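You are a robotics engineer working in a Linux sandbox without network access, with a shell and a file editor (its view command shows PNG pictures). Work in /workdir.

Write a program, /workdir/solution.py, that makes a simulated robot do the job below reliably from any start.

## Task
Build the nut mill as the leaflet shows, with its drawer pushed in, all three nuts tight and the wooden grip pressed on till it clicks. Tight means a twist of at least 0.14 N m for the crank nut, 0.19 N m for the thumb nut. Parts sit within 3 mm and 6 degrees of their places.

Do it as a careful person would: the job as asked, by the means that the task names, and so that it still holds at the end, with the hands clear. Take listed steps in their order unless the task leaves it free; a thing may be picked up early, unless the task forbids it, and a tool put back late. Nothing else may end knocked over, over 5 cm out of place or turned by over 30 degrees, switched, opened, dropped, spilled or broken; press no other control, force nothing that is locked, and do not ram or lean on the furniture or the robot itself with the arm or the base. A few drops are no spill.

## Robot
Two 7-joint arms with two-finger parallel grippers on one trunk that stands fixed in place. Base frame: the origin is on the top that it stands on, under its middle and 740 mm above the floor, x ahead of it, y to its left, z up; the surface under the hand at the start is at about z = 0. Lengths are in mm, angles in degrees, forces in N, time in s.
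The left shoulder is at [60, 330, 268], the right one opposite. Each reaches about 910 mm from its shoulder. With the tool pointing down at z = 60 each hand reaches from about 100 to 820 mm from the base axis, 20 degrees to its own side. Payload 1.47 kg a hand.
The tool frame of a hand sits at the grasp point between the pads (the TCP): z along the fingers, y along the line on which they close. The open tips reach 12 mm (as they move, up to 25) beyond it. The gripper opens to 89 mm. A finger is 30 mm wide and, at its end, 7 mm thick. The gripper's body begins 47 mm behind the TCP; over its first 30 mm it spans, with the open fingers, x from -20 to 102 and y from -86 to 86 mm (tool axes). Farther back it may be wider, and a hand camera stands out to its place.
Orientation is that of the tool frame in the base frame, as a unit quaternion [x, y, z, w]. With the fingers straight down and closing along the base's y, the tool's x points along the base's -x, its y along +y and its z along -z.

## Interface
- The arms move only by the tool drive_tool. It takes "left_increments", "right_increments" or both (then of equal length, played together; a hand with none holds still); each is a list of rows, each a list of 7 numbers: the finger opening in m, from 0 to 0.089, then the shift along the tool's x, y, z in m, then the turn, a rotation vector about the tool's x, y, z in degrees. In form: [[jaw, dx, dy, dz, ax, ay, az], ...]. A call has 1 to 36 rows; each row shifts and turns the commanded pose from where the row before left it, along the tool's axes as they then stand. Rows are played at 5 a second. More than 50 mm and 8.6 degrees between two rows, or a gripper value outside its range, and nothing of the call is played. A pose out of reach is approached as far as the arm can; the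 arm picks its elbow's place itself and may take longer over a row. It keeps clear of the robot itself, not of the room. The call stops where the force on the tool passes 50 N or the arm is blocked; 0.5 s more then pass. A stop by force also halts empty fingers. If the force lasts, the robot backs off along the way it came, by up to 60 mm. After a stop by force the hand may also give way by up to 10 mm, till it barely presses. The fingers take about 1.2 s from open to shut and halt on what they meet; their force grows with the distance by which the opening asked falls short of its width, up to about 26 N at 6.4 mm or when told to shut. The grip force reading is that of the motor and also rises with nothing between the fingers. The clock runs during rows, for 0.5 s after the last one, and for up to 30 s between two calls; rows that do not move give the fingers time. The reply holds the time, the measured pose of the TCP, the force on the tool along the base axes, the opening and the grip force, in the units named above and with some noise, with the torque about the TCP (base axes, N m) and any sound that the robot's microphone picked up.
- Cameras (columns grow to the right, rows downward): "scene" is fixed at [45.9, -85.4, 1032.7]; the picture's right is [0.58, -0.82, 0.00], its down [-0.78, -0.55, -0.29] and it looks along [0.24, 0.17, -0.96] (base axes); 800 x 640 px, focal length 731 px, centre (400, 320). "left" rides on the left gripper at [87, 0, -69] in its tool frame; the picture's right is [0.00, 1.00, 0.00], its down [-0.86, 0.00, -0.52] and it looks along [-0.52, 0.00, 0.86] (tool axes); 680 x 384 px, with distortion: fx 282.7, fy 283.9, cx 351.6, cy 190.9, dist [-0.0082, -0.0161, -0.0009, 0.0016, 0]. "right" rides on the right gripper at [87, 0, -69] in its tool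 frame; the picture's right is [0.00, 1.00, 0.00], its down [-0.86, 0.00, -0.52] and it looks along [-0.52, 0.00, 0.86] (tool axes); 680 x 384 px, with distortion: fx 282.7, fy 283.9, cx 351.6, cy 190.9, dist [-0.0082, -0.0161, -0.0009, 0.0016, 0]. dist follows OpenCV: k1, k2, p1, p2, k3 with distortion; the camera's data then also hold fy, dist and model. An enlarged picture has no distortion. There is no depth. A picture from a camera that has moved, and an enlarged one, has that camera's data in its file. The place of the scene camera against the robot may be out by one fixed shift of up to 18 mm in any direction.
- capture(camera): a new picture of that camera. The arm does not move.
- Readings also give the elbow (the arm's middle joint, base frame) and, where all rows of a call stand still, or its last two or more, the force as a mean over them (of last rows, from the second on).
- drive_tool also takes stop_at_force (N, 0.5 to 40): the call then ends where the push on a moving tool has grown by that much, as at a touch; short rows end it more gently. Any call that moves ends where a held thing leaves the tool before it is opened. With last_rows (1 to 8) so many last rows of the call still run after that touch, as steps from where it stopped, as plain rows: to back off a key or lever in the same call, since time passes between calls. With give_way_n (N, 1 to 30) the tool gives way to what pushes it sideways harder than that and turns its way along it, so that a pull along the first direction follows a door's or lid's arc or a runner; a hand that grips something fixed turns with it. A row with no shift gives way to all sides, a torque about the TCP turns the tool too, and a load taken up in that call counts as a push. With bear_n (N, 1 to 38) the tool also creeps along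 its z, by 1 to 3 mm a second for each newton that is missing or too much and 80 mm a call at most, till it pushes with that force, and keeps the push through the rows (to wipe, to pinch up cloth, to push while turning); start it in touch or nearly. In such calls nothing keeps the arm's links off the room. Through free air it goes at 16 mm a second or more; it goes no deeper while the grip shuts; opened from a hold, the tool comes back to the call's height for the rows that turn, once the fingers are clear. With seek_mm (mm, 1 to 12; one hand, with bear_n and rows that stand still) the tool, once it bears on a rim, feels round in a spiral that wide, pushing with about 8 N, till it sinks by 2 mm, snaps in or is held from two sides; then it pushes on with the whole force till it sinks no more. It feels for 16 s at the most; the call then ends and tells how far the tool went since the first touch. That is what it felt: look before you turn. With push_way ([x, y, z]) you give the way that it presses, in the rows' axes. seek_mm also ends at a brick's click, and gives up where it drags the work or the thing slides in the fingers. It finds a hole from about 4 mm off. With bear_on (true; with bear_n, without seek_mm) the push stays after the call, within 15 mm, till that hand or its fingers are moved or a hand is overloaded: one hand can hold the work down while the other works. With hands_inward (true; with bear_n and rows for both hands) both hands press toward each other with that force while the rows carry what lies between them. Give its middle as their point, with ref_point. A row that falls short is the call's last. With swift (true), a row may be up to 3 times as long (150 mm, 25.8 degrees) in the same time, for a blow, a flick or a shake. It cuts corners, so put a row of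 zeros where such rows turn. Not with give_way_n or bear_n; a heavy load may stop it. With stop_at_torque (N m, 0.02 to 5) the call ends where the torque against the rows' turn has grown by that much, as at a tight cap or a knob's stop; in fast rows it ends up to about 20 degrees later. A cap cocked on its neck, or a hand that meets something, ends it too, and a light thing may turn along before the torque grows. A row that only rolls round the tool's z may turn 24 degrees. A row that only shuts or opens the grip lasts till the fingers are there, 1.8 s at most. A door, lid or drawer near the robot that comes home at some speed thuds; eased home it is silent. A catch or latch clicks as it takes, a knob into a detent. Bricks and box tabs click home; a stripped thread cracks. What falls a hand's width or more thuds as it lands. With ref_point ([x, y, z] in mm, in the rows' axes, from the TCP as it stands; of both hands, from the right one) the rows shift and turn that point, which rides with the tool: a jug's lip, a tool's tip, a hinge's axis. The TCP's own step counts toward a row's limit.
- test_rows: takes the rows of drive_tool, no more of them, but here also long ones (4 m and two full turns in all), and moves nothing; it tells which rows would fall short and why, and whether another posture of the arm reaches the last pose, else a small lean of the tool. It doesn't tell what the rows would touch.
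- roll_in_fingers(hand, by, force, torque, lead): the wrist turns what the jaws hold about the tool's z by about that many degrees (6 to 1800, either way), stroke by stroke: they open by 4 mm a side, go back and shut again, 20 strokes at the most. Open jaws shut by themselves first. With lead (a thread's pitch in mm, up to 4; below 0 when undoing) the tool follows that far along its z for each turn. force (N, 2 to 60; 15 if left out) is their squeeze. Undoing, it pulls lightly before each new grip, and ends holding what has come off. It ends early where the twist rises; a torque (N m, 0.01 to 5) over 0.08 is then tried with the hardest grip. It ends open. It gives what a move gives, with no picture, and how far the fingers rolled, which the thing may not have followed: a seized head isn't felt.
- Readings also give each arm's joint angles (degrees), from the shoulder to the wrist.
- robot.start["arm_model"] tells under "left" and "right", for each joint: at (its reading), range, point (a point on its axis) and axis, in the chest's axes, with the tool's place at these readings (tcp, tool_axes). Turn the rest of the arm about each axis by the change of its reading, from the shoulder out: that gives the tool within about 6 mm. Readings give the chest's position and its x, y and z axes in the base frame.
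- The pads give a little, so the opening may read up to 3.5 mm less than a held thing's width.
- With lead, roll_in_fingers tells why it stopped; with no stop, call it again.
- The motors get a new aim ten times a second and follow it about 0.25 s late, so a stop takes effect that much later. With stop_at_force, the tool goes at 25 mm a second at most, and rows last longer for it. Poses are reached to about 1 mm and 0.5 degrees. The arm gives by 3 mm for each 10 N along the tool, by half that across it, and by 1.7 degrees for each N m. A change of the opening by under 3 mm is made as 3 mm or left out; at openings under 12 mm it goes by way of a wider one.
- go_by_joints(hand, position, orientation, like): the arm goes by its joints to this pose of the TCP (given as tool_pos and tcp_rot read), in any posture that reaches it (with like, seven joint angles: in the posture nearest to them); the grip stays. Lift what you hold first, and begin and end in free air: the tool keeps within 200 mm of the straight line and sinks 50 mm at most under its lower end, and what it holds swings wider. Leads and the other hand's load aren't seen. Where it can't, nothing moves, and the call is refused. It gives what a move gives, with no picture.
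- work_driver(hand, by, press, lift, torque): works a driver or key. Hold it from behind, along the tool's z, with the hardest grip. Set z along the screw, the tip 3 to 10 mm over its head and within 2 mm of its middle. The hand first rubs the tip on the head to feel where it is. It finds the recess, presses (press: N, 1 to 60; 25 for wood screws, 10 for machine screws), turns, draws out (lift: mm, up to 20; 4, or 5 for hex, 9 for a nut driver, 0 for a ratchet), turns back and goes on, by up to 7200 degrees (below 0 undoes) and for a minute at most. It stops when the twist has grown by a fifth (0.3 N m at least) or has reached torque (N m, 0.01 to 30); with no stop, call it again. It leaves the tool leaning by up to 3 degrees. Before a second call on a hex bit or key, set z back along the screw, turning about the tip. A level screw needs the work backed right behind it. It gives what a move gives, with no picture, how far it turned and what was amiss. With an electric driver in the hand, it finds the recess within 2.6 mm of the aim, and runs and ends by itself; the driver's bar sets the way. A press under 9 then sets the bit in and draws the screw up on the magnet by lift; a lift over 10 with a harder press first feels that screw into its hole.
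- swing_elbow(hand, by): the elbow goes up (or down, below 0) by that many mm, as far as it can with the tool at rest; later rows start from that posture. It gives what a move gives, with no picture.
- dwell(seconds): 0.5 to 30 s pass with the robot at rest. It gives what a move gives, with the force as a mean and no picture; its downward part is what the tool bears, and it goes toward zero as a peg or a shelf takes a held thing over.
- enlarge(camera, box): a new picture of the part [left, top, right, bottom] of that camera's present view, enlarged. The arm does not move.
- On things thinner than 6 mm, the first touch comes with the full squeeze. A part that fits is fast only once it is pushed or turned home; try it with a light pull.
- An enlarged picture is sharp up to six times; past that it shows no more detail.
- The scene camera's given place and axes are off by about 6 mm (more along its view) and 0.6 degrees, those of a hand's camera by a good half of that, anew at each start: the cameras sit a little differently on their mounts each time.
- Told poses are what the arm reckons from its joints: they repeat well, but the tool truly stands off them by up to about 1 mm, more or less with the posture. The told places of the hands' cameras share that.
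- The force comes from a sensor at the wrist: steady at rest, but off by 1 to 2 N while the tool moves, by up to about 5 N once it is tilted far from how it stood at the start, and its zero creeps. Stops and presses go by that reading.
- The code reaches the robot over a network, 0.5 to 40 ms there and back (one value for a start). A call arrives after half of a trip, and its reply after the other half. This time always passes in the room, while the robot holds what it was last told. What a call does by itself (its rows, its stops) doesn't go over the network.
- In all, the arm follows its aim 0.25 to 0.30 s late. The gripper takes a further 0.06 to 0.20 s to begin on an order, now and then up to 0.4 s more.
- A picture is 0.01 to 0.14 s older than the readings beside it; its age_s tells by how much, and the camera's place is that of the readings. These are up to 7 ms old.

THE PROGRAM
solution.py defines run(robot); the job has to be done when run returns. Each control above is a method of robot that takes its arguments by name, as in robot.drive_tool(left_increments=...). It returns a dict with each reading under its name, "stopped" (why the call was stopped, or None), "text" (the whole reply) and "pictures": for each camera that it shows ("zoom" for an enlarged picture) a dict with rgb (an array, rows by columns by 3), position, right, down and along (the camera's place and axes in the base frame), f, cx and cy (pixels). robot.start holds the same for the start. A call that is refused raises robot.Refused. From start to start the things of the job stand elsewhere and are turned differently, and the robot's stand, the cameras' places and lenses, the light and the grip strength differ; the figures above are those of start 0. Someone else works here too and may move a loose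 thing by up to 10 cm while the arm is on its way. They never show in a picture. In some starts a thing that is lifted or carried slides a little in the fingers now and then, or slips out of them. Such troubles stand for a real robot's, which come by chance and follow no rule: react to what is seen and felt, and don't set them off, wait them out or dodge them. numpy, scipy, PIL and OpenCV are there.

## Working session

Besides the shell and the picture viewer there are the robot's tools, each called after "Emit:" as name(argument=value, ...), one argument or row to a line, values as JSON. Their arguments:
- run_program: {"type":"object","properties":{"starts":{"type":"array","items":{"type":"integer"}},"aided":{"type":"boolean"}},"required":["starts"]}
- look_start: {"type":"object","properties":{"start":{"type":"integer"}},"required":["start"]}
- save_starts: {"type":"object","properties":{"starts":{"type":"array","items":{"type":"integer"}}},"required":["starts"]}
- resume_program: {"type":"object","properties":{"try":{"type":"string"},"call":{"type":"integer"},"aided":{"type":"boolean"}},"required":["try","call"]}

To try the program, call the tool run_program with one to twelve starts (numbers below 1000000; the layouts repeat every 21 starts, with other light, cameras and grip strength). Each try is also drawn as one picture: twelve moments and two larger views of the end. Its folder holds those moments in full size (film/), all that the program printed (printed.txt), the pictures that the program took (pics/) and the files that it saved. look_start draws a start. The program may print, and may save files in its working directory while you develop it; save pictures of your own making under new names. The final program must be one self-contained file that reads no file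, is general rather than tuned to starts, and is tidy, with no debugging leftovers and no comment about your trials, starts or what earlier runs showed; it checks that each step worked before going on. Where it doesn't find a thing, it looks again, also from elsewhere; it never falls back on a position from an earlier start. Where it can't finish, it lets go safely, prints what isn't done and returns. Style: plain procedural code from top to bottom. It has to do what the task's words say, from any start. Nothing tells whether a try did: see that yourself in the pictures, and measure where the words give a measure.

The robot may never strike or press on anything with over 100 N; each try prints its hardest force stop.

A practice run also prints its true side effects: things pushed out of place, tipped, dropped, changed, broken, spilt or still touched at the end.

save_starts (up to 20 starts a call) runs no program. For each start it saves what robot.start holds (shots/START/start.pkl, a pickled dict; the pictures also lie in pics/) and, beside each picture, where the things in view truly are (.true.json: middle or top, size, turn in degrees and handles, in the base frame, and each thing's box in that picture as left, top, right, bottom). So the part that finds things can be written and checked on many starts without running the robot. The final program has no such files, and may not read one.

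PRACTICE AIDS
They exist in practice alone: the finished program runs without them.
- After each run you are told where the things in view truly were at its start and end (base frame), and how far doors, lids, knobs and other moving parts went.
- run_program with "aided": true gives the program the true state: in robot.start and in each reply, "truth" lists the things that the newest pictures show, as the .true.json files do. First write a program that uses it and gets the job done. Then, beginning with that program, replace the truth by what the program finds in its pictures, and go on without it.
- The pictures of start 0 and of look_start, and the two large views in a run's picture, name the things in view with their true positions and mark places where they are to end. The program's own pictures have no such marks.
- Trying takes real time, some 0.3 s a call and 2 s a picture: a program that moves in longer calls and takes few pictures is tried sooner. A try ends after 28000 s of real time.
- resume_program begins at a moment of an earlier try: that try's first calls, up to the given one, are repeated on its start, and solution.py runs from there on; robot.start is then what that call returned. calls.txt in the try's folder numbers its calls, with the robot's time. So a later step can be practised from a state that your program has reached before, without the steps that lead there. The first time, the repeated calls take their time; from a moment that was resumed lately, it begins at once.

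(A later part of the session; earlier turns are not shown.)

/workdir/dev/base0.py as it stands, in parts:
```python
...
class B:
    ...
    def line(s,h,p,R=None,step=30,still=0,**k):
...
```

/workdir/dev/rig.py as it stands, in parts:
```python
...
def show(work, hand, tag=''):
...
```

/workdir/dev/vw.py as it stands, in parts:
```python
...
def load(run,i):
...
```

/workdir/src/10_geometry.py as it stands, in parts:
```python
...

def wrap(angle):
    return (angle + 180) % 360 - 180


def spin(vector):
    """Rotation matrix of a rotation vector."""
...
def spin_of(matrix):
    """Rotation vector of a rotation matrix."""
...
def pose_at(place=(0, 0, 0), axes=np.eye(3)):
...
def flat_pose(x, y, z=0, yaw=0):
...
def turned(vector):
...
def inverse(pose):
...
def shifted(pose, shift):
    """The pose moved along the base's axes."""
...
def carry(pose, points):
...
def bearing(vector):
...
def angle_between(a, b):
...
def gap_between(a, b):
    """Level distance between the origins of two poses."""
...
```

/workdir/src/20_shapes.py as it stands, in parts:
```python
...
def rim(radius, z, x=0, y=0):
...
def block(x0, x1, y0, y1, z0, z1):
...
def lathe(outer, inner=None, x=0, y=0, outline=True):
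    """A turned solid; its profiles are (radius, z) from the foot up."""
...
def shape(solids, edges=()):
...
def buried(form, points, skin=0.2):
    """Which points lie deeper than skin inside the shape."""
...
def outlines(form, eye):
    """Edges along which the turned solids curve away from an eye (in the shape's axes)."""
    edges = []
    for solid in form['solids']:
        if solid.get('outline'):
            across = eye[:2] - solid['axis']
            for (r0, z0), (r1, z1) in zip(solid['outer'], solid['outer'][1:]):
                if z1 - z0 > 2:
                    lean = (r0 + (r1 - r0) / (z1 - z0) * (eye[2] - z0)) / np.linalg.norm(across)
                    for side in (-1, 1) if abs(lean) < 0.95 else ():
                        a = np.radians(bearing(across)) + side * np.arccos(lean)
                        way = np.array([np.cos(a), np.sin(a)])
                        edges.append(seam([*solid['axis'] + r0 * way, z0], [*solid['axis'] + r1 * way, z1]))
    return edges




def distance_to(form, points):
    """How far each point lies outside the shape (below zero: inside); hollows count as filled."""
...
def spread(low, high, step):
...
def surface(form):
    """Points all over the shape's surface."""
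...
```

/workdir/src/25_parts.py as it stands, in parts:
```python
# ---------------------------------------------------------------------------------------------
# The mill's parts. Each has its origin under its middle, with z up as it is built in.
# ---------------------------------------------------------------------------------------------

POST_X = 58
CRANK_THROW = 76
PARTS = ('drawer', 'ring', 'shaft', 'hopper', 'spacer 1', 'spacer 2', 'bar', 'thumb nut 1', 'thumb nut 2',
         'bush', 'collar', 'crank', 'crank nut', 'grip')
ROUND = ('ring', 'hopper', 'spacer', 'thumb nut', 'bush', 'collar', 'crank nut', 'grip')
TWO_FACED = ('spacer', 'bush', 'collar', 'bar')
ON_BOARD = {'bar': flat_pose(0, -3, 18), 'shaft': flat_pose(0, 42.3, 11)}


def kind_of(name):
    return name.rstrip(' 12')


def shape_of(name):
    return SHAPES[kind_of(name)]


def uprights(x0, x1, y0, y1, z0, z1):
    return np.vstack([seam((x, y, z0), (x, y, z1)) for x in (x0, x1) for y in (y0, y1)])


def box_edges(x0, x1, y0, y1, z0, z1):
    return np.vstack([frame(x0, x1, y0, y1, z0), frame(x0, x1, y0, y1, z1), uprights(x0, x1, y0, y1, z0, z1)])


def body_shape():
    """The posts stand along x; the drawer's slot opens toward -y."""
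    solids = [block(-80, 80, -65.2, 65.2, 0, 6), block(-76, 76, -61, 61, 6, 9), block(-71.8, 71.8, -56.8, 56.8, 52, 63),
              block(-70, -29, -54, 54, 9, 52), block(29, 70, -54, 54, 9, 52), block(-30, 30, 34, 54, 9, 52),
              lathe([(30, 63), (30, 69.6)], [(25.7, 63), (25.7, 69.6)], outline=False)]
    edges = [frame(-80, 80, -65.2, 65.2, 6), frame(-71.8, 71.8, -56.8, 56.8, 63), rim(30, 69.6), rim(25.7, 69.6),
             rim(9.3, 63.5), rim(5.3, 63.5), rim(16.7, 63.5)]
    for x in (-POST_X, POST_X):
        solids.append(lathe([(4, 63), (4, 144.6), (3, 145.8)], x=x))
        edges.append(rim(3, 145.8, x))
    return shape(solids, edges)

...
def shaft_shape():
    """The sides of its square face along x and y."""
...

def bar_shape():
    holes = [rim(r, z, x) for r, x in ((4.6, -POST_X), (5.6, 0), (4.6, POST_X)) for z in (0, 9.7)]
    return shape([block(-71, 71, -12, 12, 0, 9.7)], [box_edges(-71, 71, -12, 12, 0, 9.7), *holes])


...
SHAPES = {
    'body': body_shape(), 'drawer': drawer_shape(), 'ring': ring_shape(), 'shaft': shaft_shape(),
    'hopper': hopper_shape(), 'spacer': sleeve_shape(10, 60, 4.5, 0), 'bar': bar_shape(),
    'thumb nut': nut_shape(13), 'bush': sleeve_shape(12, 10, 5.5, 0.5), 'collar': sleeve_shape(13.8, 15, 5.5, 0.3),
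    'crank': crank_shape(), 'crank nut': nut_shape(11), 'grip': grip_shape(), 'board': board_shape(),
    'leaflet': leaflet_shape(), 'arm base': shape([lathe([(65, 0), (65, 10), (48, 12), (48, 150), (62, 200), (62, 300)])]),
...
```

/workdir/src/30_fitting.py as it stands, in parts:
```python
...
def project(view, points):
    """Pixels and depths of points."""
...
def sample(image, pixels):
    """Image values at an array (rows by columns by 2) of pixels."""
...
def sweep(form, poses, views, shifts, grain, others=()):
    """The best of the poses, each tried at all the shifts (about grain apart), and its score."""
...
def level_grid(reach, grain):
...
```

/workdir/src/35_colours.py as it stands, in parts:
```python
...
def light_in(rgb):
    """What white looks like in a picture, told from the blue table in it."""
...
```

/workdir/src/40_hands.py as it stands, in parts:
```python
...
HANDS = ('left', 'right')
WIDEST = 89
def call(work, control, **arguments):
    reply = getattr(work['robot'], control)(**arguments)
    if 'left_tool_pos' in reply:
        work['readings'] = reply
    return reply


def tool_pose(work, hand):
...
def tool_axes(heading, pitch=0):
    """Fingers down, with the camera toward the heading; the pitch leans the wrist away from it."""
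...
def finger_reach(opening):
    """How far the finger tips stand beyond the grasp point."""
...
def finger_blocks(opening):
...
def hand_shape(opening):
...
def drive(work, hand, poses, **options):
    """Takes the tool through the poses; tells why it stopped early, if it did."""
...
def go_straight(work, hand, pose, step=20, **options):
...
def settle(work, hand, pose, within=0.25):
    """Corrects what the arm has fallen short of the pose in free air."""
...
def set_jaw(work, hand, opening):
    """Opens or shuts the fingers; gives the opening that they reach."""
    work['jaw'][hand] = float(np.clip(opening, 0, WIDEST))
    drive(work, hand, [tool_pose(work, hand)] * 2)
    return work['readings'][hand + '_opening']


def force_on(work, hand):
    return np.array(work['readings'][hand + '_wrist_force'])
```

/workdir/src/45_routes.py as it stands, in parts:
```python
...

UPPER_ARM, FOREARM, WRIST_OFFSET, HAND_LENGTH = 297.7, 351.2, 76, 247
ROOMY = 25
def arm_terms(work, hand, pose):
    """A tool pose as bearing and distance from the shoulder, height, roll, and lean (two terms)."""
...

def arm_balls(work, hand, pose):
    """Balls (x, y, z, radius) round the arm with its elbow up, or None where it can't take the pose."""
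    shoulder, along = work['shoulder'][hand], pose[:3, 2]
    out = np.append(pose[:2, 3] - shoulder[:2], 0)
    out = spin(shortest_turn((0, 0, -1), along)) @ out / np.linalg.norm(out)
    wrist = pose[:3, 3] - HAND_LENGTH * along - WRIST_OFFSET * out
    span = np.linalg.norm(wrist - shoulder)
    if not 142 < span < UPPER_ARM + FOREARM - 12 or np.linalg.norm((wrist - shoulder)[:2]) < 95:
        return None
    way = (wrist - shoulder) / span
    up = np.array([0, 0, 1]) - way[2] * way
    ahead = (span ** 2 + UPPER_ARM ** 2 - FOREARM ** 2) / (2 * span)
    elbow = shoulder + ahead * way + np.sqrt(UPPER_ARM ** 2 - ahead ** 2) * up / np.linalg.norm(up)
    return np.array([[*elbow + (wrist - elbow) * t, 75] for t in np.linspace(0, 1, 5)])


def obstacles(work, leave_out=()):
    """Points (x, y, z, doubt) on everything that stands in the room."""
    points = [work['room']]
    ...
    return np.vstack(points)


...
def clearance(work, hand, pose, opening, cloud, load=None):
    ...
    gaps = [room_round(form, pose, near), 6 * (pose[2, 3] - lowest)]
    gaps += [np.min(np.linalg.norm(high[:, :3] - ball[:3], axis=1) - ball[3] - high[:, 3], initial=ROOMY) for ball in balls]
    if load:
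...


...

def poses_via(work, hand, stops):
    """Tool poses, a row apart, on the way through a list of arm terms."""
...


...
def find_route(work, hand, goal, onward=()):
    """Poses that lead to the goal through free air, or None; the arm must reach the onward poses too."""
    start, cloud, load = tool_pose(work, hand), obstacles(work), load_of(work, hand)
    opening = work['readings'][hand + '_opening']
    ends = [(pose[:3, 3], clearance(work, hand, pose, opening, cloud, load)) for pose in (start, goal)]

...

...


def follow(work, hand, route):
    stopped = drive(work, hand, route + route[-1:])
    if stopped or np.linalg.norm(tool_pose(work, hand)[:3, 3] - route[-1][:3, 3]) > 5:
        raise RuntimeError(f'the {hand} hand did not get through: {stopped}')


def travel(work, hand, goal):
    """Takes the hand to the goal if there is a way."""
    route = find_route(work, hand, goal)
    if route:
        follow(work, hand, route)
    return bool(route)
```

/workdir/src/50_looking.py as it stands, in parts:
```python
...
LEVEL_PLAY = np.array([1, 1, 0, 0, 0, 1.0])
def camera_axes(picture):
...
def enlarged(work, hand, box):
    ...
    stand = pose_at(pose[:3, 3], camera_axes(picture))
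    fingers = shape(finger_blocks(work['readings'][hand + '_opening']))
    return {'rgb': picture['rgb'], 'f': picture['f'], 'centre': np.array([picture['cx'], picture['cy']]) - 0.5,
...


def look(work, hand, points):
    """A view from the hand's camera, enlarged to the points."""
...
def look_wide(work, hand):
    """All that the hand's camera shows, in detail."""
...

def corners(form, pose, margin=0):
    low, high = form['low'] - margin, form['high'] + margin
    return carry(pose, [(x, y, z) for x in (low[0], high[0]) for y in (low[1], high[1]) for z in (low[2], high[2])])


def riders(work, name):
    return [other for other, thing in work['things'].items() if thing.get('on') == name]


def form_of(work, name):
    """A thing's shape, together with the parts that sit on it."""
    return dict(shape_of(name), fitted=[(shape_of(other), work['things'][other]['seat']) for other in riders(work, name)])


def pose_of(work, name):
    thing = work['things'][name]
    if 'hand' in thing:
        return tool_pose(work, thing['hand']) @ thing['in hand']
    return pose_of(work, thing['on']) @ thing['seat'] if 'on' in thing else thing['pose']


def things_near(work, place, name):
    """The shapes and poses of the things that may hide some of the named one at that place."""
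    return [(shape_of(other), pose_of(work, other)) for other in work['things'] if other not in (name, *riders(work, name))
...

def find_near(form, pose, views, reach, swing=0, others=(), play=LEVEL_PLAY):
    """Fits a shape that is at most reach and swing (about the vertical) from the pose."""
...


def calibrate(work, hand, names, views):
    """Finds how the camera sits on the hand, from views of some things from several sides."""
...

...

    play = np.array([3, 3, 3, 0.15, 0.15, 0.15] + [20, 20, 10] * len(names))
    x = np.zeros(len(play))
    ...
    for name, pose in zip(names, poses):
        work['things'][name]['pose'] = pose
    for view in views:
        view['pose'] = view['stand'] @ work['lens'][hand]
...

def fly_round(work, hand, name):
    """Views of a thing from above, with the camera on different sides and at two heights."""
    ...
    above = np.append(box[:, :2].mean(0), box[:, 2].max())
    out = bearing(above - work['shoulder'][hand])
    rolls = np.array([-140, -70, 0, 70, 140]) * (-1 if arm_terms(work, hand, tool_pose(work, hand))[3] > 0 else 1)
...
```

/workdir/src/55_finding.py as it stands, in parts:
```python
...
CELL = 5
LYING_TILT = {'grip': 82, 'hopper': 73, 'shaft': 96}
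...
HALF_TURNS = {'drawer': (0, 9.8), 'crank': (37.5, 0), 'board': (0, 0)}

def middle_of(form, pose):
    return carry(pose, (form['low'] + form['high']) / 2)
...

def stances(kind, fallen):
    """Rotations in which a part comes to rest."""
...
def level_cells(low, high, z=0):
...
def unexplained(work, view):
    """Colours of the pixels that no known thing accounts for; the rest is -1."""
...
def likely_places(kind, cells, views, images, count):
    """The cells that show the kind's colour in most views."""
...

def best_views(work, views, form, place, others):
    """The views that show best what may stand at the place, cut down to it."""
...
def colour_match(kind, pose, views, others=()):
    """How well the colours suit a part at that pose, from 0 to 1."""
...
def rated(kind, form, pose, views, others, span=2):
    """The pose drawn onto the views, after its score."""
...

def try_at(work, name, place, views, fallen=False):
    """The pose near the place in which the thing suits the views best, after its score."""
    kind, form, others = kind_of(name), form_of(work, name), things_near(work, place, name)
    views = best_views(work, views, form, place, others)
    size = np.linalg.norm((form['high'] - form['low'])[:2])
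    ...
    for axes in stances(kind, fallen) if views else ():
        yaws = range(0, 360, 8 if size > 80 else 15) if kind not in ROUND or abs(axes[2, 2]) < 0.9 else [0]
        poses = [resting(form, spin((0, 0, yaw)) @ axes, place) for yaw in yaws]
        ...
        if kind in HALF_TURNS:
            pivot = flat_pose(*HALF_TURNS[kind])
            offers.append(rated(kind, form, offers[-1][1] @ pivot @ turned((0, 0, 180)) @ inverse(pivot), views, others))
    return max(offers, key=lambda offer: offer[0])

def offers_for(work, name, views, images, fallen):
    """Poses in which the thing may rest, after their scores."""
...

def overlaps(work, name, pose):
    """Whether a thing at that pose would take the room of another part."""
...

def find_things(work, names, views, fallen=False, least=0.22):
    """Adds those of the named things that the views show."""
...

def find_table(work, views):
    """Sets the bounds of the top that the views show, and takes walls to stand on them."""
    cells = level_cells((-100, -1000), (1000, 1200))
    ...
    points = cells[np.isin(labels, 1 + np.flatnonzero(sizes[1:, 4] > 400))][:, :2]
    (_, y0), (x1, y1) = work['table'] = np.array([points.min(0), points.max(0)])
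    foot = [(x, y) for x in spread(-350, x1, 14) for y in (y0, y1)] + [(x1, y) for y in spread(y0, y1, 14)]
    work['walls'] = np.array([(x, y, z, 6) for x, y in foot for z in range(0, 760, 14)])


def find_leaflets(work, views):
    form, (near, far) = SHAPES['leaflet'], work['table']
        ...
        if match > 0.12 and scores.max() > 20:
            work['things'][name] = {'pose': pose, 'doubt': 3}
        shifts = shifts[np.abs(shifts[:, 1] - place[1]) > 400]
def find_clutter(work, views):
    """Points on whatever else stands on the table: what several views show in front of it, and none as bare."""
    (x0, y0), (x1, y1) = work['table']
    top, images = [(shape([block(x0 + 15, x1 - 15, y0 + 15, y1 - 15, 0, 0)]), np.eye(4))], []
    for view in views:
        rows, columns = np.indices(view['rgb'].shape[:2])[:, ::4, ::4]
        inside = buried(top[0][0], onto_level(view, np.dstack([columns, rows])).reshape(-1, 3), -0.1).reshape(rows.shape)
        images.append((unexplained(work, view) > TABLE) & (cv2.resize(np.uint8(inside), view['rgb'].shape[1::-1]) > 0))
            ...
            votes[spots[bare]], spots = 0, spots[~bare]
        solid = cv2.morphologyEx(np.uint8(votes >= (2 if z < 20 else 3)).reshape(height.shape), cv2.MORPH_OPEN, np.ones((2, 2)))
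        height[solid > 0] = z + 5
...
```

```bash
cd /workdir; python - <<'E'
s=open('src/20_shapes.py').read()
s=s.replace("    return edges\n\n\n\n\ndef distance_to","    return edges\n\n\ndef distance_to")
s+='''

def corners(form, pose, margin=0):
    low, high = form['low'] - margin, form['high'] + margin
    return carry(pose, [(x, y, z) for x in (low[0], high[0]) for y in (low[1], high[1]) for z in (low[2], high[2])])


def extent(form, pose):
    """The least and the greatest coordinates that the shape reaches."""
    low, high = (np.array([solid[key] for solid in form['solids']]) for key in ('low', 'high'))
    middles, halves = carry(pose, (low + high) / 2), (high - low) / 2 @ np.abs(pose[:3, :3]).T
    return (middles - halves).min(0), (middles + halves).max(0)


def middle_of(form, pose):
    return carry(pose, (form['low'] + form['high']) / 2)


def resting(form, axes, place=(0, 0, 0)):
    """The pose with those axes that has the shape's middle over the place and its underside level with it."""
    pose = pose_at(axes=axes)
    return shifted(pose, np.subtract(place, (*middle_of(form, pose)[:2], carry(pose, surface(form))[:, 2].min())))
'''
open('src/20_shapes.py','w').write(s)

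s=open('src/10_geometry.py').read()
s=s.replace("def wrap(angle):","UP = np.array([0, 0, 1.0])\n\n\ndef wrap(angle):")
s+='''def tilt_of(pose):
    return angle_between(pose[:3, 2], UP)


def yaw_of(pose):
    return bearing(pose[:3, 0])
'''
s=s.replace("\n\n\n\ndef tilt_of","\n\n\ndef tilt_of")
open('src/10_geometry.py','w').write(s)

s=open('src/25_parts.py').read()
s=s.replace("    'mast':","""    'post': shape([lathe([(4, 134), (4, 144.6), (3, 145.8)])], [rim(3, 145.8)]),
    'mast':""")
s=s.replace("def bar_shape():",'''def tip_shape():
    """The shaft's upper end, in the shaft's axes."""
    whole = shaft_shape()
    return shape([lathe([(5, 96), (5, 103.6)]), *whole['solids'][3:]], [whole['edges'][whole['edges'][:, 2] > 96]])


def bar_shape():''').replace("    'post':","    'tip': tip_shape(),\n    'post':")
open('src/25_parts.py','w').write(s)

s=open('src/40_hands.py').read()
s=s.replace("""        work['readings'] = reply
""","""        work['readings'] = reply
    work['heard'] += ' '.join(line for line in reply['text'].splitlines() if line.startswith('heard'))
""")
s=s.replace('''def force_on(work, hand):
    return np.array(work['readings'][hand + '_wrist_force'])
''','''def opening_of(work, hand):
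    return work['readings'][hand + '_opening']


def push_to(work, hand, pose, force):
    """Goes straight to the pose, or till it feels that force; gives how far short it ends."""
    way = pose[:3, 3] - tool_pose(work, hand)[:3, 3]
    go_straight(work, hand, pose, 4.5, stop_at_force=force)
    return (pose[:3, 3] - tool_pose(work, hand)[:3, 3]) @ way / max(np.linalg.norm(way), 0.1)


def rise(work, hand, height):
    go_straight(work, hand, shifted(tool_pose(work, hand), height * UP), 12)
''').replace('''    """Opens or shuts the fingers; gives the opening that they reach."""
''','').replace("""    return work['readings'][hand + '_opening']


def opening_of""","""

def opening_of""")
open('src/40_hands.py','w').write(s)

open('src/43_things.py','w').write('''# ---------------------------------------------------------------------------------------------
# What is known of the things: each stands at a pose, sits on another, or is in a hand
# ---------------------------------------------------------------------------------------------

def pose_of(work, name):
    thing = work['things'][name]
    if 'hand' in thing:
        return tool_pose(work, thing['hand']) @ thing['in hand']
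    return pose_of(work, thing['on']) @ thing['seat'] if 'on' in thing else thing['pose']


def note_pose(work, name, pose, doubt=0):
    parent = work['things'].get(name, {}).get('on')
    place = {'on': parent, 'seat': inverse(pose_of(work, parent)) @ pose} if parent else {'pose': pose}
    work['things'][name] = dict(place, doubt=doubt)


def riders(work, name):
    return [other for other, thing in work['things'].items() if thing.get('on') == name]


def built(work, name):
    return name in riders(work, 'body')


def loose_parts(work):
    return [name for name in PARTS if 'pose' in work['things'].get(name, {})]


def held_by(work, hand):
    return next((name for name, thing in work['things'].items() if thing.get('hand') == hand), None)


def form_of(work, name):
    """A thing's shape, together with the parts that sit on it."""
    return dict(shape_of(name), fitted=[(shape_of(other), work['things'][other]['seat']) for other in riders(work, name)])


def things_near(work, place, name):
    """The shapes and poses of the things that may hide some of the named one at that place."""
    return [(shape_of(other), pose_of(work, other)) for other in work['things'] if other not in (name, *riders(work, name))
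            and distance_to(shape_of(other), carry(inverse(pose_of(work, other)), [place]))[0] < 130]


def neighbours(work, name):
    return things_near(work, pose_of(work, name)[:3, 3], name)


def obstacles(work, leave_out=()):
    """Points (x, y, z, doubt) on everything that stands on the table."""
    points = [work['clutter']]
    for name, thing in work['things'].items():
        if name not in leave_out and 'hand' not in thing:
            skin = carry(pose_of(work, name), surface(shape_of(name)))
            points.append(np.c_[skin, np.full(len(skin), thing['doubt'])])
    return np.vstack(points)
''')

s=open('src/45_routes.py').read()
a=s.index('def obstacles'); b=s.index('def poses_via')
s=s[:a]+'''def around(cloud, place, reach):
    return cloud[(np.abs(cloud[:, 0] - place[0]) < reach) & (np.abs(cloud[:, 1] - place[1]) < reach)]


def room_round(form, pose, cloud):
    """How far the shape is from the cloud, up to ROOMY."""
    points = carry(inverse(pose), cloud[:, :3])
    near = ((points > form['low'] - ROOMY) & (points < form['high'] + ROOMY)).all(1)
    return np.min(distance_to(form, points[near]) - cloud[near, 3], initial=ROOMY)


def clearance(work, hand, pose, opening, cloud, load=None):
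    """How far hand, arm and load (a shape and its pose in the tool) stay from cloud, walls and table."""
    balls = arm_balls(work, hand, pose)
    if balls is None:
        return -np.inf
    form, ((_, right), (back, left)) = hand_shape(opening), work['table']
    low, high = extent(form, pose)
    x, y, z, doubt = cloud.T
    near = cloud[(z > low[2] - ROOMY) & (x > low[0] - ROOMY) & (x < high[0] + ROOMY) & (y > low[1] - ROOMY) & (y < high[1] + ROOMY)]
    tall = cloud[z > balls[:, 2].min() - ARM_RADIUS - ROOMY]
    gaps = [room_round(form, pose, near), 6 * low[2]]
    gaps += [np.min(np.linalg.norm(tall[:, :3] - ball, axis=1) - ARM_RADIUS, initial=ROOMY) for ball in balls]
    low, high = np.minimum(low - 5, balls.min(0) - ARM_RADIUS), np.maximum(high + 5, balls.max(0) + ARM_RADIUS)
    gaps += [back - high[0], left - high[1], low[1] - right]
    if load:
        gaps.append(room_round(load[0], pose @ load[1], around(cloud, pose[:3, 3], 160)))
    return min(gaps)


def load_of(work, hand):
    name = held_by(work, hand)
    return name and (shape_of(name), work['things'][name]['in hand'])


'''+s[b:]
s=s.replace('"""Balls (x, y, z, radius) round the arm with its elbow up, or None where it can\'t take the pose."""','"""Points from the elbow, held up, to the wrist; None where the arm can\'t take the pose."""')
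s=s.replace("np.array([[*elbow + (wrist - elbow) * t, 75] for t in np.linspace(0, 1, 5)])","np.linspace(elbow, wrist, 5)").replace("arm_balls","forearm_line").replace("balls","forearm").replace(" - ball,"," - point,").replace("for ball in","for point in")
s=s.replace("HAND_LENGTH = 297.7, 351.2, 76, 247","HAND_LENGTH, ARM_RADIUS = 297.7, 351.2, 76, 247, 75")
s=s.replace("    opening = work['readings'][hand + '_opening']\n","    opening = max(opening_of(work, hand), work['jaw'][hand])\n")
a=s.index('def follow')
s=s[:a]+'''def follow(work, hand, route):
    """Moves along a route, with the elbow kept up."""
    for first in range(0, len(route), 30):
        forearm = forearm_line(work, hand, tool_pose(work, hand))
        if forearm is not None and np.linalg.norm(work['readings'][hand + '_elbow'] - forearm[0]) > 55:
            call(work, 'swing_elbow', hand=hand, by=300)
        leg = route[first:first + 30]
        stopped = drive(work, hand, leg + leg[-1:])
        if stopped or np.linalg.norm(tool_pose(work, hand)[:3, 3] - leg[-1][:3, 3]) > 5:
            raise RuntimeError(f'the {hand} hand did not get through ({stopped})')


def travel(work, hand, goal, onward=()):
    """Takes the hand to the goal if there is a way."""
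    route = find_route(work, hand, goal, onward)
    if route:
        follow(work, hand, route)
    return bool(route)


def station(hand, x, y, heading, pitch, z=300):
    """A tool pose for the left hand, or its mirror image for the right one."""
    side = 1 if hand == 'left' else -1
    return pose_at((x, side * y, z), tool_axes(side * heading, pitch))


def other_hand(hand):
    return HANDS[hand == 'left']


def park(work, hand, aside=0):
    """Takes the hand up and out of the other one's way."""
    for y in (330 + aside, 330):
        goal = station(hand, 390, y, 0, 0)
        if np.abs(tool_pose(work, hand) - goal).max() < 3 and abs(yaw_of(tool_pose(work, hand))) < 5 or travel(work, hand, goal):
            return
    raise RuntimeError(f'no way back for the {hand} hand')


def awkwardness(work, hand, pose, opening, cloud, height=0):
    """How ill a pose suits the hand, coming straight down to it from that height; infinite if it won't do."""
    terms, room = arm_terms(work, hand, pose), ROOMY
    if abs(terms[3]) > 158:
        return np.inf
    for z in spread(0, height, 18):
        room = min(room, clearance(work, hand, shifted(pose, z * UP), opening, cloud))
        if room < 1:
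            return np.inf
    return 12 / room + (terms[3] / 120) ** 4 + np.linalg.norm(terms[4:]) / 12


def ranked(options, cost):
    """The options of finite cost, the cheapest first."""
    costs = [cost(option) for option in options]
    return [options[i] for i in np.argsort(costs, kind='stable') if np.isfinite(costs[i])]
'''
open('src/45_routes.py','w').write(s)

s=open('src/50_looking.py').read()
a=s.index('def corners'); b=s.index('def find_near')
s=s[:a]+s[b:]
s=s.replace("fingers = shape(finger_blocks(work['readings'][hand + '_opening']))","fingers = shape(finger_blocks(opening_of(work, hand)))")
s=s.replace("play = np.array([3, 3, 3, 0.15, 0.15, 0.15] + [20, 20, 10] * len(names))","play = np.array([3, 3, 3, 0.15, 0.15, 0.15] + [0.3 + 10 * work['things'][name]['doubt'] for name in names for _ in range(3)])")
s=s.replace("        work['things'][name]['pose'] = pose\n","        note_pose(work, name, pose)\n")
s=s[:s.index('def fly_round')]+'''def measure(work, hand, name, reach=6, swing=0):
    """Looks at a standing thing from where the hand is and corrects its pose; tells whether it is there."""
    kind, form, rough, others = kind_of(name), form_of(work, name), pose_of(work, name), neighbours(work, name)
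    views = [look(work, hand, corners(form, rough, reach + 10))]
    play = np.array([1, 1, 1, 2, 2, 2]) if name == 'crank' else LEVEL_PLAY * (1, 1, 1, 1, 1, swing > 0)
    offers = []
    for start in [rough, half_turned(kind, rough)] if name == 'drawer' and not built(work, name) else [rough]:
        pose, match = find_near(form, start, views, reach, swing, others, play)
        offers.append((match * colour_match(kind, pose, views, others), pose))
    score, pose = max(offers, key=lambda offer: offer[0])
    log('   measure', name, P(pose), 'moved', (pose - rough)[:3, 3], '%.1f' % wrap(yaw_of(pose) - yaw_of(rough)), 'score', ['%.2f' % o[0] for o in offers])
    if score > 0.16:
        note_pose(work, name, pose)
    return score > 0.16


def measure_held(work, hand, name):
    """Corrects where the part sits between the fingers."""
    check_held(work, hand, name)
    form, rough, tool = shape_of(name), pose_of(work, name), tool_pose(work, hand)
    views = [look(work, hand, corners(form, rough, 12))]
    pose, match = fit(form, rough, views, np.array([0.7, 0.7, 0.5, 0.5, 0.5, 1]))
    pads = tool @ pose_at((0, 0, finger_reach(opening_of(work, hand)) - 7))
    slips = [pads @ turned((0, angle, 0)) @ inverse(pads) @ rough for angle in range(-24, 25, 3)]
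    slipped = sweep(form, slips, views, level_grid(10, 1)[:, (0, 2, 1)] @ tool[:3, :3].T, 1)[0]
    slipped, better = fit(form, slipped, views, np.array([2, 2, 2, 3, 3, 3]))
    log('   held', name, *('%s %s %.2f' % (tool[:3, :3].T @ (p - rough)[:3, 3], tool[:3, :3].T @ spin_of(p[:3, :3] @ rough[:3, :3].T), m) for p, m in ((pose, match), (slipped, better))))
    work['things'][name]['in hand'] = inverse(tool) @ (slipped if better > match + 0.08 else pose)


def check_held(work, hand, name):
    if opening_of(work, hand) < 4:
        del work['things'][name]
        raise RuntimeError(f'the {name} is not in the fingers')
'''
open('src/50_looking.py','w').write(s)

s=open('src/55_finding.py').read()
a=s.index('def middle_of'); b=s.index('def stances')
s=s[:a]+'''def half_turned(kind, pose):
    pivot = flat_pose(*HALF_TURNS[kind])
    return pose @ pivot @ turned((0, 0, 180)) @ inverse(pivot)


'''+s[b:]
s=s.replace("""            pivot = flat_pose(*HALF_TURNS[kind])
            offers.append(rated(kind, form, offers[-1][1] @ pivot @ turned((0, 0, 180)) @ inverse(pivot), views, others))""","""            offers.append(rated(kind, form, half_turned(kind, offers[-1][1]), views, others))""")
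s=s.replace("def best_views(work, views,","def best_views(views,").replace("best_views(work, views,","best_views(views,")
s=s.replace("def try_at(work, name, place, views, fallen=False):","def try_at(work, kind, form, place, views, fallen):")
s=s.replace("    kind, form, others = kind_of(name), form_of(work, name), things_near(work, place, name)\n","    others = things_near(work, place, None)\n")
s=s.replace("yaws = range(0, 360, 8 if size > 80 else 15) if","yaws = range(0, 180 if kind == 'body' else 360, 8 if size > 80 else 15) if")
a=s.index('def offers_for'); b=s.index('def overlaps')
s=s[:a]+'''def offers_for(work, kind, form, views, images, fallen=False):
    """Poses in which such a thing may rest, after their scores."""
    low, high = work['table']
    if 'body' in work['things']:
        middle = pose_of(work, 'body')[:2, 3]
        low, high = np.maximum(low, middle - 700), np.minimum(high, middle + 700)
    height = {'body': 55, 'board': 8, 'crank': 12, 'grip': 14, 'spacer': 30}.get(kind, 0.8 * form['high'][2])
    cells = level_cells(low, high, min(height, 12) if fallen else height)
    places = likely_places(kind, cells, views, images, 3 if np.ptp(form['edges'][:, :2]) > 80 else 10)
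    return [try_at(work, kind, form, place * (1, 1, 0), views, fallen) for place in places]


def still_there(work, name, views):
    """Whether the views show the thing where it was last."""
    form, pose, others = form_of(work, name), pose_of(work, name), neighbours(work, name)
    views = best_views(views, form, middle_of(form, pose) - UP * form['high'][2] / 2, others)
    score, found = rated(kind_of(name), form, pose, views, others) if views else (0, pose)
    log('   still there', name, '%.2f' % score, gap_between(pose, found))
    if score > 0.15:
        note_pose(work, name, found, 1)
    return score > 0.15


'''+s[b:]
a=s.index('def find_things'); b=s.index('def find_table')
s=s[:a]+'''def find_parts(work, views, fallen):
    """Adds the missing parts that the views show."""
    missing = [name for name in PARTS if name not in work['things']]
    images = [unexplained(work, view) for view in views] if missing else []
    offers = [(*offer, kind) for kind in sorted({kind_of(name) for name in missing})
              for offer in offers_for(work, kind, SHAPES[kind], views, images, fallen)]
    for score, pose, kind in sorted(offers, key=lambda offer: -offer[0]):
        name = next((name for name in missing if kind_of(name) == kind and name not in work['things']), None)
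        if name and score > 0.22 and not overlaps(work, name, pose):
            note_pose(work, name, pose, 2)
            log('   found', name, P(pose), '%.2f' % score)


def find_stand(work, name, views):
    """Finds the mill's body or the board, with the parts that sit on it."""
    things = work['things']
    if name in things and still_there(work, name, views):
        return
    if name in things:
        group = {other: things.pop(other) for other in (*riders(work, name), name)}
    else:
        group = {part: {'on': name, 'seat': seat, 'doubt': 2} for part, seat in ON_BOARD.items() if name == 'board'}
    form = dict(SHAPES[name], fitted=[(shape_of(part), thing['seat']) for part, thing in group.items() if part != name])
    offers = offers_for(work, name, form, views, [unexplained(work, view) for view in views])
    score, pose = max(offers, key=lambda offer: offer[0], default=(0, None))
    log('   found', name, pose is not None and P(pose), '%.2f' % score)
    if score > 0.08 or name in group:
        things.update(group)
    if score <= 0.08:
        raise RuntimeError(f'the {name} is not to be seen')
    if name == 'body' and name in group and pose[:3, 0] @ group[name]['pose'][:3, 0] < 0:
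        pose = pose @ turned((0, 0, 180))
    note_pose(work, name, pose, 2)


'''+s[b:]
a=s.index("    (_, y0), (x1, y1) = work['table'] ="); b=s.index('def find_leaflets')
s=s[:a]+"    work['table'] = np.array([points.min(0), points.max(0)])\n\n\n"+s[b:]
s=s.replace("Sets the bounds of the top that the views show, and takes walls to stand on them.","Sets the bounds of the top that the views show; walls are taken to stand on them.")
s=s.replace("work['things'][name] = {'pose': pose, 'doubt': 3}","note_pose(work, name, pose, 3)")
s=s.replace("""    top, images = [(shape([block(x0 + 15, x1 - 15, y0 + 15, y1 - 15, 0, 0)]), np.eye(4))], []""","""    top, images = shape([block(x0 + 15, x1 - 15, y0 + 15, y1 - 15, 0, 0)]), []""").replace("buried(top[0][0],","buried(top,")
s=s.replace("(2 if z < 20 else 3)","(2 if z < 90 else 3)")
open('src/55_finding.py','w').write(s)
E
cat > src/58_survey.py <<'E'
# ---------------------------------------------------------------------------------------------
# Surveying the table
# ---------------------------------------------------------------------------------------------

# Where the left hand looks from (x, y, heading, pitch); the right one mirrors them.
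STATIONS = ((400, 100, -34, 0), (420, 100, -34, 40), (450, 330, 0, 40), (400, 560, 25, 30), (340, 520, 25, 0), (390, 330, 0, 0))


def begin(robot):
    """All that the program knows, as it stands at the start."""
    start = robot.start
    work = {'robot': robot, 'readings': start, 'things': {}, 'heard': '', 'surveys': 0, 'builder': None,
            'clutter': np.zeros((0, 4)), 'kept free': np.zeros((0, 4)), 'table': None,
            'jaw': {}, 'shoulder': {}, 'mount': {}, 'lens': {}, 'light': {}}
    note_pose(work, 'mast', np.eye(4))
    for hand, base in zip(HANDS, ('arm base 1', 'arm base 2')):
        tool, picture = tool_pose(work, hand), start['pictures'][hand]
        axes = camera_axes(picture)
        work['jaw'][hand] = WIDEST
        work['shoulder'][hand] = np.add(start['chest position'], start['arm_model'][hand]['point'][0])
        work['mount'][hand] = pose_at(axes=tool[:3, :3].T @ axes)
        work['lens'][hand] = pose_at(axes.T @ (picture['position'] - tool[:3, 3]))
        work['light'][hand] = light_in(picture['rgb'])
        note_pose(work, base, flat_pose(*work['shoulder'][hand][:2]))
    return work


def tour(work):
    """Wide views of the whole table, from somewhat different places each time."""
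    views, dice = [], np.random.default_rng(work['surveys'])
    if work['table'] is None:
        for hand in HANDS:
            call(work, 'swing_elbow', hand=hand, by=300)
            views.append(look_wide(work, hand))
        find_table(work, views)
    else:
        park(work, 'left')
    for hand in HANDS[::-1]:
        set_jaw(work, hand, WIDEST)
        for place in STATIONS:
            change = dice.uniform(-1, 1, 4) * (40, 60, 25, 10) * (work['surveys'] > 0)
            if travel(work, hand, station(hand, *(place + change))):
                views.append(look_wide(work, hand))
        park(work, hand)
    work['surveys'] += 1
    return views


def look_from(work, hand, name, heading, place):
    """A view of a thing with the camera toward the heading; the place is from its top, turned with the heading."""
    box = corners(shape_of(name), pose_of(work, name), 8)
    top, cloud = np.append(box[:, :2].mean(0), box[:, 2].max()), obstacles(work)
    for higher in (0, 60, 120):
        pose = pose_at(top + spin((0, 0, heading)) @ place + higher * UP, tool_axes(heading))
        if awkwardness(work, hand, pose, work['jaw'][hand], cloud) < 5 and travel(work, hand, pose):
            return look(work, hand, box)
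    return None


def fly_round(work, hand):
    """Views of the mill from above, with the camera on different sides and at two heights."""
    out = bearing(pose_of(work, 'body')[:3, 3] - work['shoulder'][hand])
    places = ((-40, 0, 50), (0, 40, 110), (-60, -30, 50), (0, -40, 110), (20, 0, 50))
    views = [look_from(work, hand, 'body', out + roll, place) for roll, place in zip((-140, -70, 0, 70, 140), places)]
    return [view for view in views if view]


def find_front(work, hand):
    """Turns the body's axes so that the side with the slot, which bears bright letters, is at -y."""
    pose, turn = pose_of(work, 'body'), yaw_of(tool_pose(work, hand))
    sides = [(side, yaw_of(pose) + 90 * side + aside) for aside in (0, 25, -25, 50, -50) for side in (-1, 1)]
    for side, heading in sorted(sides[:2], key=lambda option: abs(wrap(option[1] - turn))) + sides[2:]:
        view = look_from(work, hand, 'body', heading, (105, 0, 40))
        if view:
            letters = np.stack(np.meshgrid(np.r_[-65:-35, 35:65], [54 * side], np.r_[24:37], indexing='ij'), -1)[:, 0]
            red = sample(view['rgb'], project(view, carry(pose, letters))[0])[..., 0] / view['light'][0] + 0.02
            contrast = np.percentile(red, 93) / np.percentile(red, 30)
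            log('   front', side, contrast)
            if (contrast > 1.9) == (side > 0):
                note_pose(work, 'body', pose @ turned((0, 0, 180)))
            return
    raise RuntimeError('neither side of the mill can be looked at')


def set_up(work, views):
    """Chooses the hand that builds, and calibrates both cameras."""
    mill = pose_of(work, 'body')[:3, 3]
    builder = min(HANDS, key=lambda hand: np.linalg.norm(mill - work['shoulder'][hand]))
    find_leaflets(work, views)
    calibrate(work, builder, ['body', 'board'], views + fly_round(work, builder))
    calibrate(work, other_hand(builder), ['body', 'board'], views)
    find_leaflets(work, views)
    find_front(work, builder)
    work['builder'] = builder
    log('   lens', *(work['lens'][h][:3, 3] for h in HANDS), 'body', P(pose_of(work, 'body')), 'table', work['table'].ravel())


def survey(work):
    """Looks the whole table over and brings all that is known of it up to date."""
    views = tour(work)
    if not work['builder']:
        find_table(work, views)
    find_stand(work, 'body', views)
    find_stand(work, 'board', views)
    if not work['builder']:
        set_up(work, views)
    for name in loose_parts(work) + riders(work, 'board'):
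        if not still_there(work, name, views):
            del work['things'][name]
    find_parts(work, views, False)
    find_parts(work, views, True)
    find_clutter(work, views)
E
cat > src/60_handling.py <<'E'
# ---------------------------------------------------------------------------------------------
# Taking and setting down
# ---------------------------------------------------------------------------------------------

# How an upright part is held: the spots, the height of the finger tips there, its width between
# the pads, and the headings of the tool in the part's axes.
ANY_WAY = tuple(range(0, 360, 15))
MIDDLE = ((0, 0),)
HOLDS = {
    'drawer': (((0, -17),), 14, 54, (90, 270)),
    'ring': (MIDDLE, 10.5, 48, ANY_WAY),
    'shaft': (MIDDLE, 72, 10, ANY_WAY),
    'hopper': (MIDDLE, 37, 84.5, ANY_WAY),
    'spacer': (MIDDLE, 46, 20, ANY_WAY),
    'bar': (MIDDLE, 1.5, 24, (0, 180)),
    'thumb nut': (MIDDLE, 4, 26, ANY_WAY),
    'bush': (MIDDLE, 2, 24, ANY_WAY),
    'collar': (MIDDLE, 3, 28, ANY_WAY),
    'crank': (((28, 0), (42, 0), (56, 0)), 2, 20, (0, 180)),
    'crank nut': (MIDDLE, 4, 22, ANY_WAY),
    'grip': (MIDDLE, 19, 26, ANY_WAY),
}
PITCHES = (0, 15, -15, 30, -30, 45, 60)


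def gape_for(name):
    return min(HOLDS[kind_of(name)][2] + 9, WIDEST)


def holding_pose(spot, width, heading, pitch):
    """The tool's pose with its lowest finger corner level with the spot and its pads above it."""
    axes, tip = tool_axes(heading, pitch), finger_reach(width)
    pad = axes @ (-8 * np.clip(pitch / 30, -1, 1), 0, tip - 6)
    corner = axes @ (-15.5 * np.sign(pitch), 0, tip)
    return pose_at(np.subtract(spot, (pad[0], pad[1], corner[2])), axes)


def upright_holds(name, pitch):
    """Tool poses, in the part's axes, that hold it as it stands."""
    spots, tips, width, headings = HOLDS[kind_of(name)]
    return [holding_pose((*spot, tips), width, heading, pitch) for spot in spots for heading in headings]


def holds_on(work, name, pitch):
    """Tool poses, in the part's axes, that hold it as it rests now."""
    pose, form, (_, tips, width, headings) = pose_of(work, name), shape_of(name), HOLDS[kind_of(name)]
    if tilt_of(pose) < 30:
        return upright_holds(name, pitch)
    floor = carry(pose, surface(form))[:, 2].min()
    if tilt_of(pose) > 150:
        spots, headings = [middle_of(form, pose)], np.add(headings, yaw_of(pose))
    else:
        spots = carry(pose, [(0, 0, min(tips + more, form['high'][2] - 3)) for more in (6, 12)])
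        headings = np.add((0, 180), bearing(pose[:3, 2])) if headings is ANY_WAY else ()
    return [inverse(pose) @ holding_pose((x, y, max(floor + 2.5, z - 9)), width, heading, pitch)
            for x, y, z in spots for heading in headings]


def approach(work, hand, name, pitches, suits):
    """Brings the open hand above the part, for the best hold that suits; gives that hold."""
    pose, cloud = pose_of(work, name), obstacles(work, [name])
    top = extent(shape_of(name), pose)[1][2]

    def height(hold):
        return top + 25 - extent(hand_shape(gape_for(name)), pose @ hold)[0][2]

    refusals = 0
    for pitch in pitches:
        holds = holds_on(work, name, pitch)
        for hold in ranked(holds, lambda hold: awkwardness(work, hand, pose @ hold, gape_for(name), cloud, height(hold))):
            if refusals < 8 and suits(hold):
                park(work, other_hand(hand))
                work['jaw'][hand] = gape_for(name)
                if travel(work, hand, shifted(pose @ hold, height(hold) * UP), [pose @ hold]):
                    return hold
                refusals += 1
    return None


def take(work, hand, name, pitches, suits):
    """Picks the part up in a hold that suits, if the hand can."""
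    for _ in range(3):
        hold, expected = approach(work, hand, name, pitches, suits), pose_of(work, name)
        if hold is None:
            return False
        if not measure(work, hand, name, 7, 0 if kind_of(name) in ROUND and tilt_of(expected) % 179 < 30 else 7.5):
            raise RuntimeError(f'the {name} is not where it was')
        goal = pose_of(work, name) @ hold
        if angle_between(goal[:3, 0], (expected @ hold)[:3, 0]) < 20 and \
                clearance(work, hand, goal, gape_for(name), obstacles(work, [name])) > 0:
            break
    else:
        return False
    settle(work, hand, shifted(goal, (tool_pose(work, hand)[2, 3] - goal[2, 3] - 18) * UP), 0.5)
    if push_to(work, hand, goal, 4) > 2:
        raise RuntimeError(f'something is in the way of the fingers at the {name}')
    settle(work, hand, goal, 0.4)
    work['things'][name] = {'hand': hand, 'in hand': inverse(hold), 'doubt': 0}
    set_jaw(work, hand, 0)
    show(work, hand, 'gripped ' + name)
    check_held(work, hand, name)
    rise(work, hand, 35)
    measure_held(work, hand, name)
    return True


def let_go(work, hand, name, pose):
    """Opens the fingers and lifts them clear of the part, which is to stay at that pose."""
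    work['things'][name] = {'pose': pose, 'doubt': 2}
    set_jaw(work, hand, gape_for(name))
    tips = extent(hand_shape(gape_for(name)), tool_pose(work, hand))[0][2]
    rise(work, hand, max(extent(shape_of(name), pose)[1][2] + 25 - tips, 25))


def gap_map(work, cloud):
    """The level distance from each cell of the table to the cloud or the table's bounds."""
    low, high = work['table']
    free = np.ones(((high - low) / CELL).astype(int) + 1, np.uint8)
    free[[0, -1]] = free[:, [0, -1]] = 0
    free[cell_of(work, free, cloud)] = 0
    return cv2.distanceTransform(free, cv2.DIST_L2, 5) * CELL


def cell_of(work, grid, points):
    index = ((points[..., :2] - work['table'][0]) / CELL + 0.5).astype(int).clip(0, np.subtract(grid.shape, 1))
    return index[..., 0], index[..., 1]


def free_places(work, name):
    """Places where the part may be left for the builder, the best first."""
    cloud = np.vstack([obstacles(work, [name]), work['kept free']])
    cells, form = level_cells(*work['table']), shape_of(name)
    room, tall = (gap_map(work, some)[cell_of(work, cells[..., 0], cells)] for some in (cloud, cloud[cloud[:, 2] > 100]))
    room -= np.linalg.norm((form['high'] - form['low'])[:2]) / 2
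    reach = [np.linalg.norm(cells[..., :2] - work['shoulder'][hand][:2], axis=-1) for hand in (work['builder'], work['carrier'])]
    cost = (np.linalg.norm(cells - pose_of(work, name)[:3, 3], axis=-1) / 10 + 2 * (40 - room).clip(0) + (110 - tall).clip(0)
            + (260 - np.minimum(*reach)).clip(0) + (np.maximum(*reach) - 560).clip(0) / 2 + (190 - cells[..., 0]).clip(0))
    cost[room < 14] = np.inf
    places = []
    while len(places) < 8 and np.isfinite(cost.min()):
        places.append(cells[np.unravel_index(cost.argmin(), cost.shape)])
        cost[np.linalg.norm(cells - places[-1], axis=-1) < 50] = np.inf
    return places


def stances_for(name, hold):
    """The rotations in which a part can be set down from that hold, the nearest to upright first."""
    form, hand = shape_of(name), hand_shape(gape_for(name))
    turns = [np.eye(3)]
    if kind_of(name) in (*ROUND, 'shaft'):
        across = hold[:3, 1] * (1, 1, 0) / np.linalg.norm(hold[:2, 1])
        turns += [spin(across * side * LYING_TILT.get(kind_of(name), 90)) for side in (-1, 1)]
    return [axes for axes in turns if extent(hand, resting(form, axes) @ hold)[0][2] > 0.3]


def set_down(work, hand, name, suits=lambda hold: True):
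    """Leaves the held part on the table, where the builder can take it in a hold that suits."""
    work['carrier'] = hand
    form, cloud, opening = shape_of(name), obstacles(work), gape_for(name)
    hold = inverse(work['things'][name]['in hand'])
    wanted = [other for other in upright_holds(name, BUILD_PITCH.get(name, 0))[::-1] if suits(other)]

    def cost(pose):
        easy = tilt_of(pose) > 30 or any(awkwardness(work, work['builder'], pose @ other, opening, cloud) < 3 for other in wanted)
        return awkwardness(work, hand, pose @ hold, opening, cloud, 40) + (0 if easy else 5)

    for axes in stances_for(name, hold):
        for place in free_places(work, name):
            for pose in ranked([resting(form, spin((0, 0, yaw)) @ axes, place) for yaw in range(0, 360, 30)], cost)[:2]:
                if travel(work, hand, shifted(pose @ hold, 30 * UP), [pose @ hold]):
                    measure_held(work, hand, name)
                    goal = pose @ inverse(work['things'][name]['in hand'])
                    go_straight(work, hand, shifted(goal, 20 * UP))
                    short = push_to(work, hand, shifted(goal, -3 * UP), 3) - 3
                    show(work, hand, 'set down %s short %.1f' % (name, short))
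                    if short < 3:
                        check_held(work, hand, name)
                        return let_go(work, hand, name, pose)
                    rise(work, hand, 40)
                    break
    raise RuntimeError(f'there is no place to set the {name} down')


def move_aside(work, name, suits=lambda hold: True, waiting=()):
    """Moves a part to a free place, with either hand, and first its neighbours if they are in the way."""
    fallen = tilt_of(pose_of(work, name)) > 30
    for _ in range(3):
        for upright in (True, False) if fallen else (False,):
            def settable(hold):
                return any(axes[2, 2] > 0.9 or not upright for axes in stances_for(name, hold))

            for hand in (work['builder'], other_hand(work['builder'])):
                if take(work, hand, name, PITCHES, settable):
                    return set_down(work, hand, name, suits)
        skin = carry(pose_of(work, name), surface(shape_of(name)))
        gaps = {other: distance_to(shape_of(other), carry(inverse(pose_of(work, other)), skin)).min()
                for other in loose_parts(work) if other not in (name, *waiting)}
        if min(gaps.values(), default=np.inf) > 50 or len(waiting) > 1:
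            break
        move_aside(work, min(gaps, key=gaps.get), waiting=(name, *waiting))
    raise RuntimeError(f'no hand can take the {name}')


def fetch(work, name, suits):
    """Gets the part into the builder's hand, in a hold that suits."""
    for _ in range(4):
        if name not in work['things']:
            raise RuntimeError(f'the {name} is not to be seen')
        if held_by(work, work['builder']) == name:
            return
        upright = tilt_of(pose_of(work, name)) < 30
        pitches = (BUILD_PITCH.get(name, 0),) if upright else (-30, -15, 0, 45) if name == 'grip' else ()
        if take(work, work['builder'], name, pitches, suits):
            return
        move_aside(work, name, suits)
    raise RuntimeError(f'the {name} cannot be taken as it has to be held')
E
```

```text
(no output)
```

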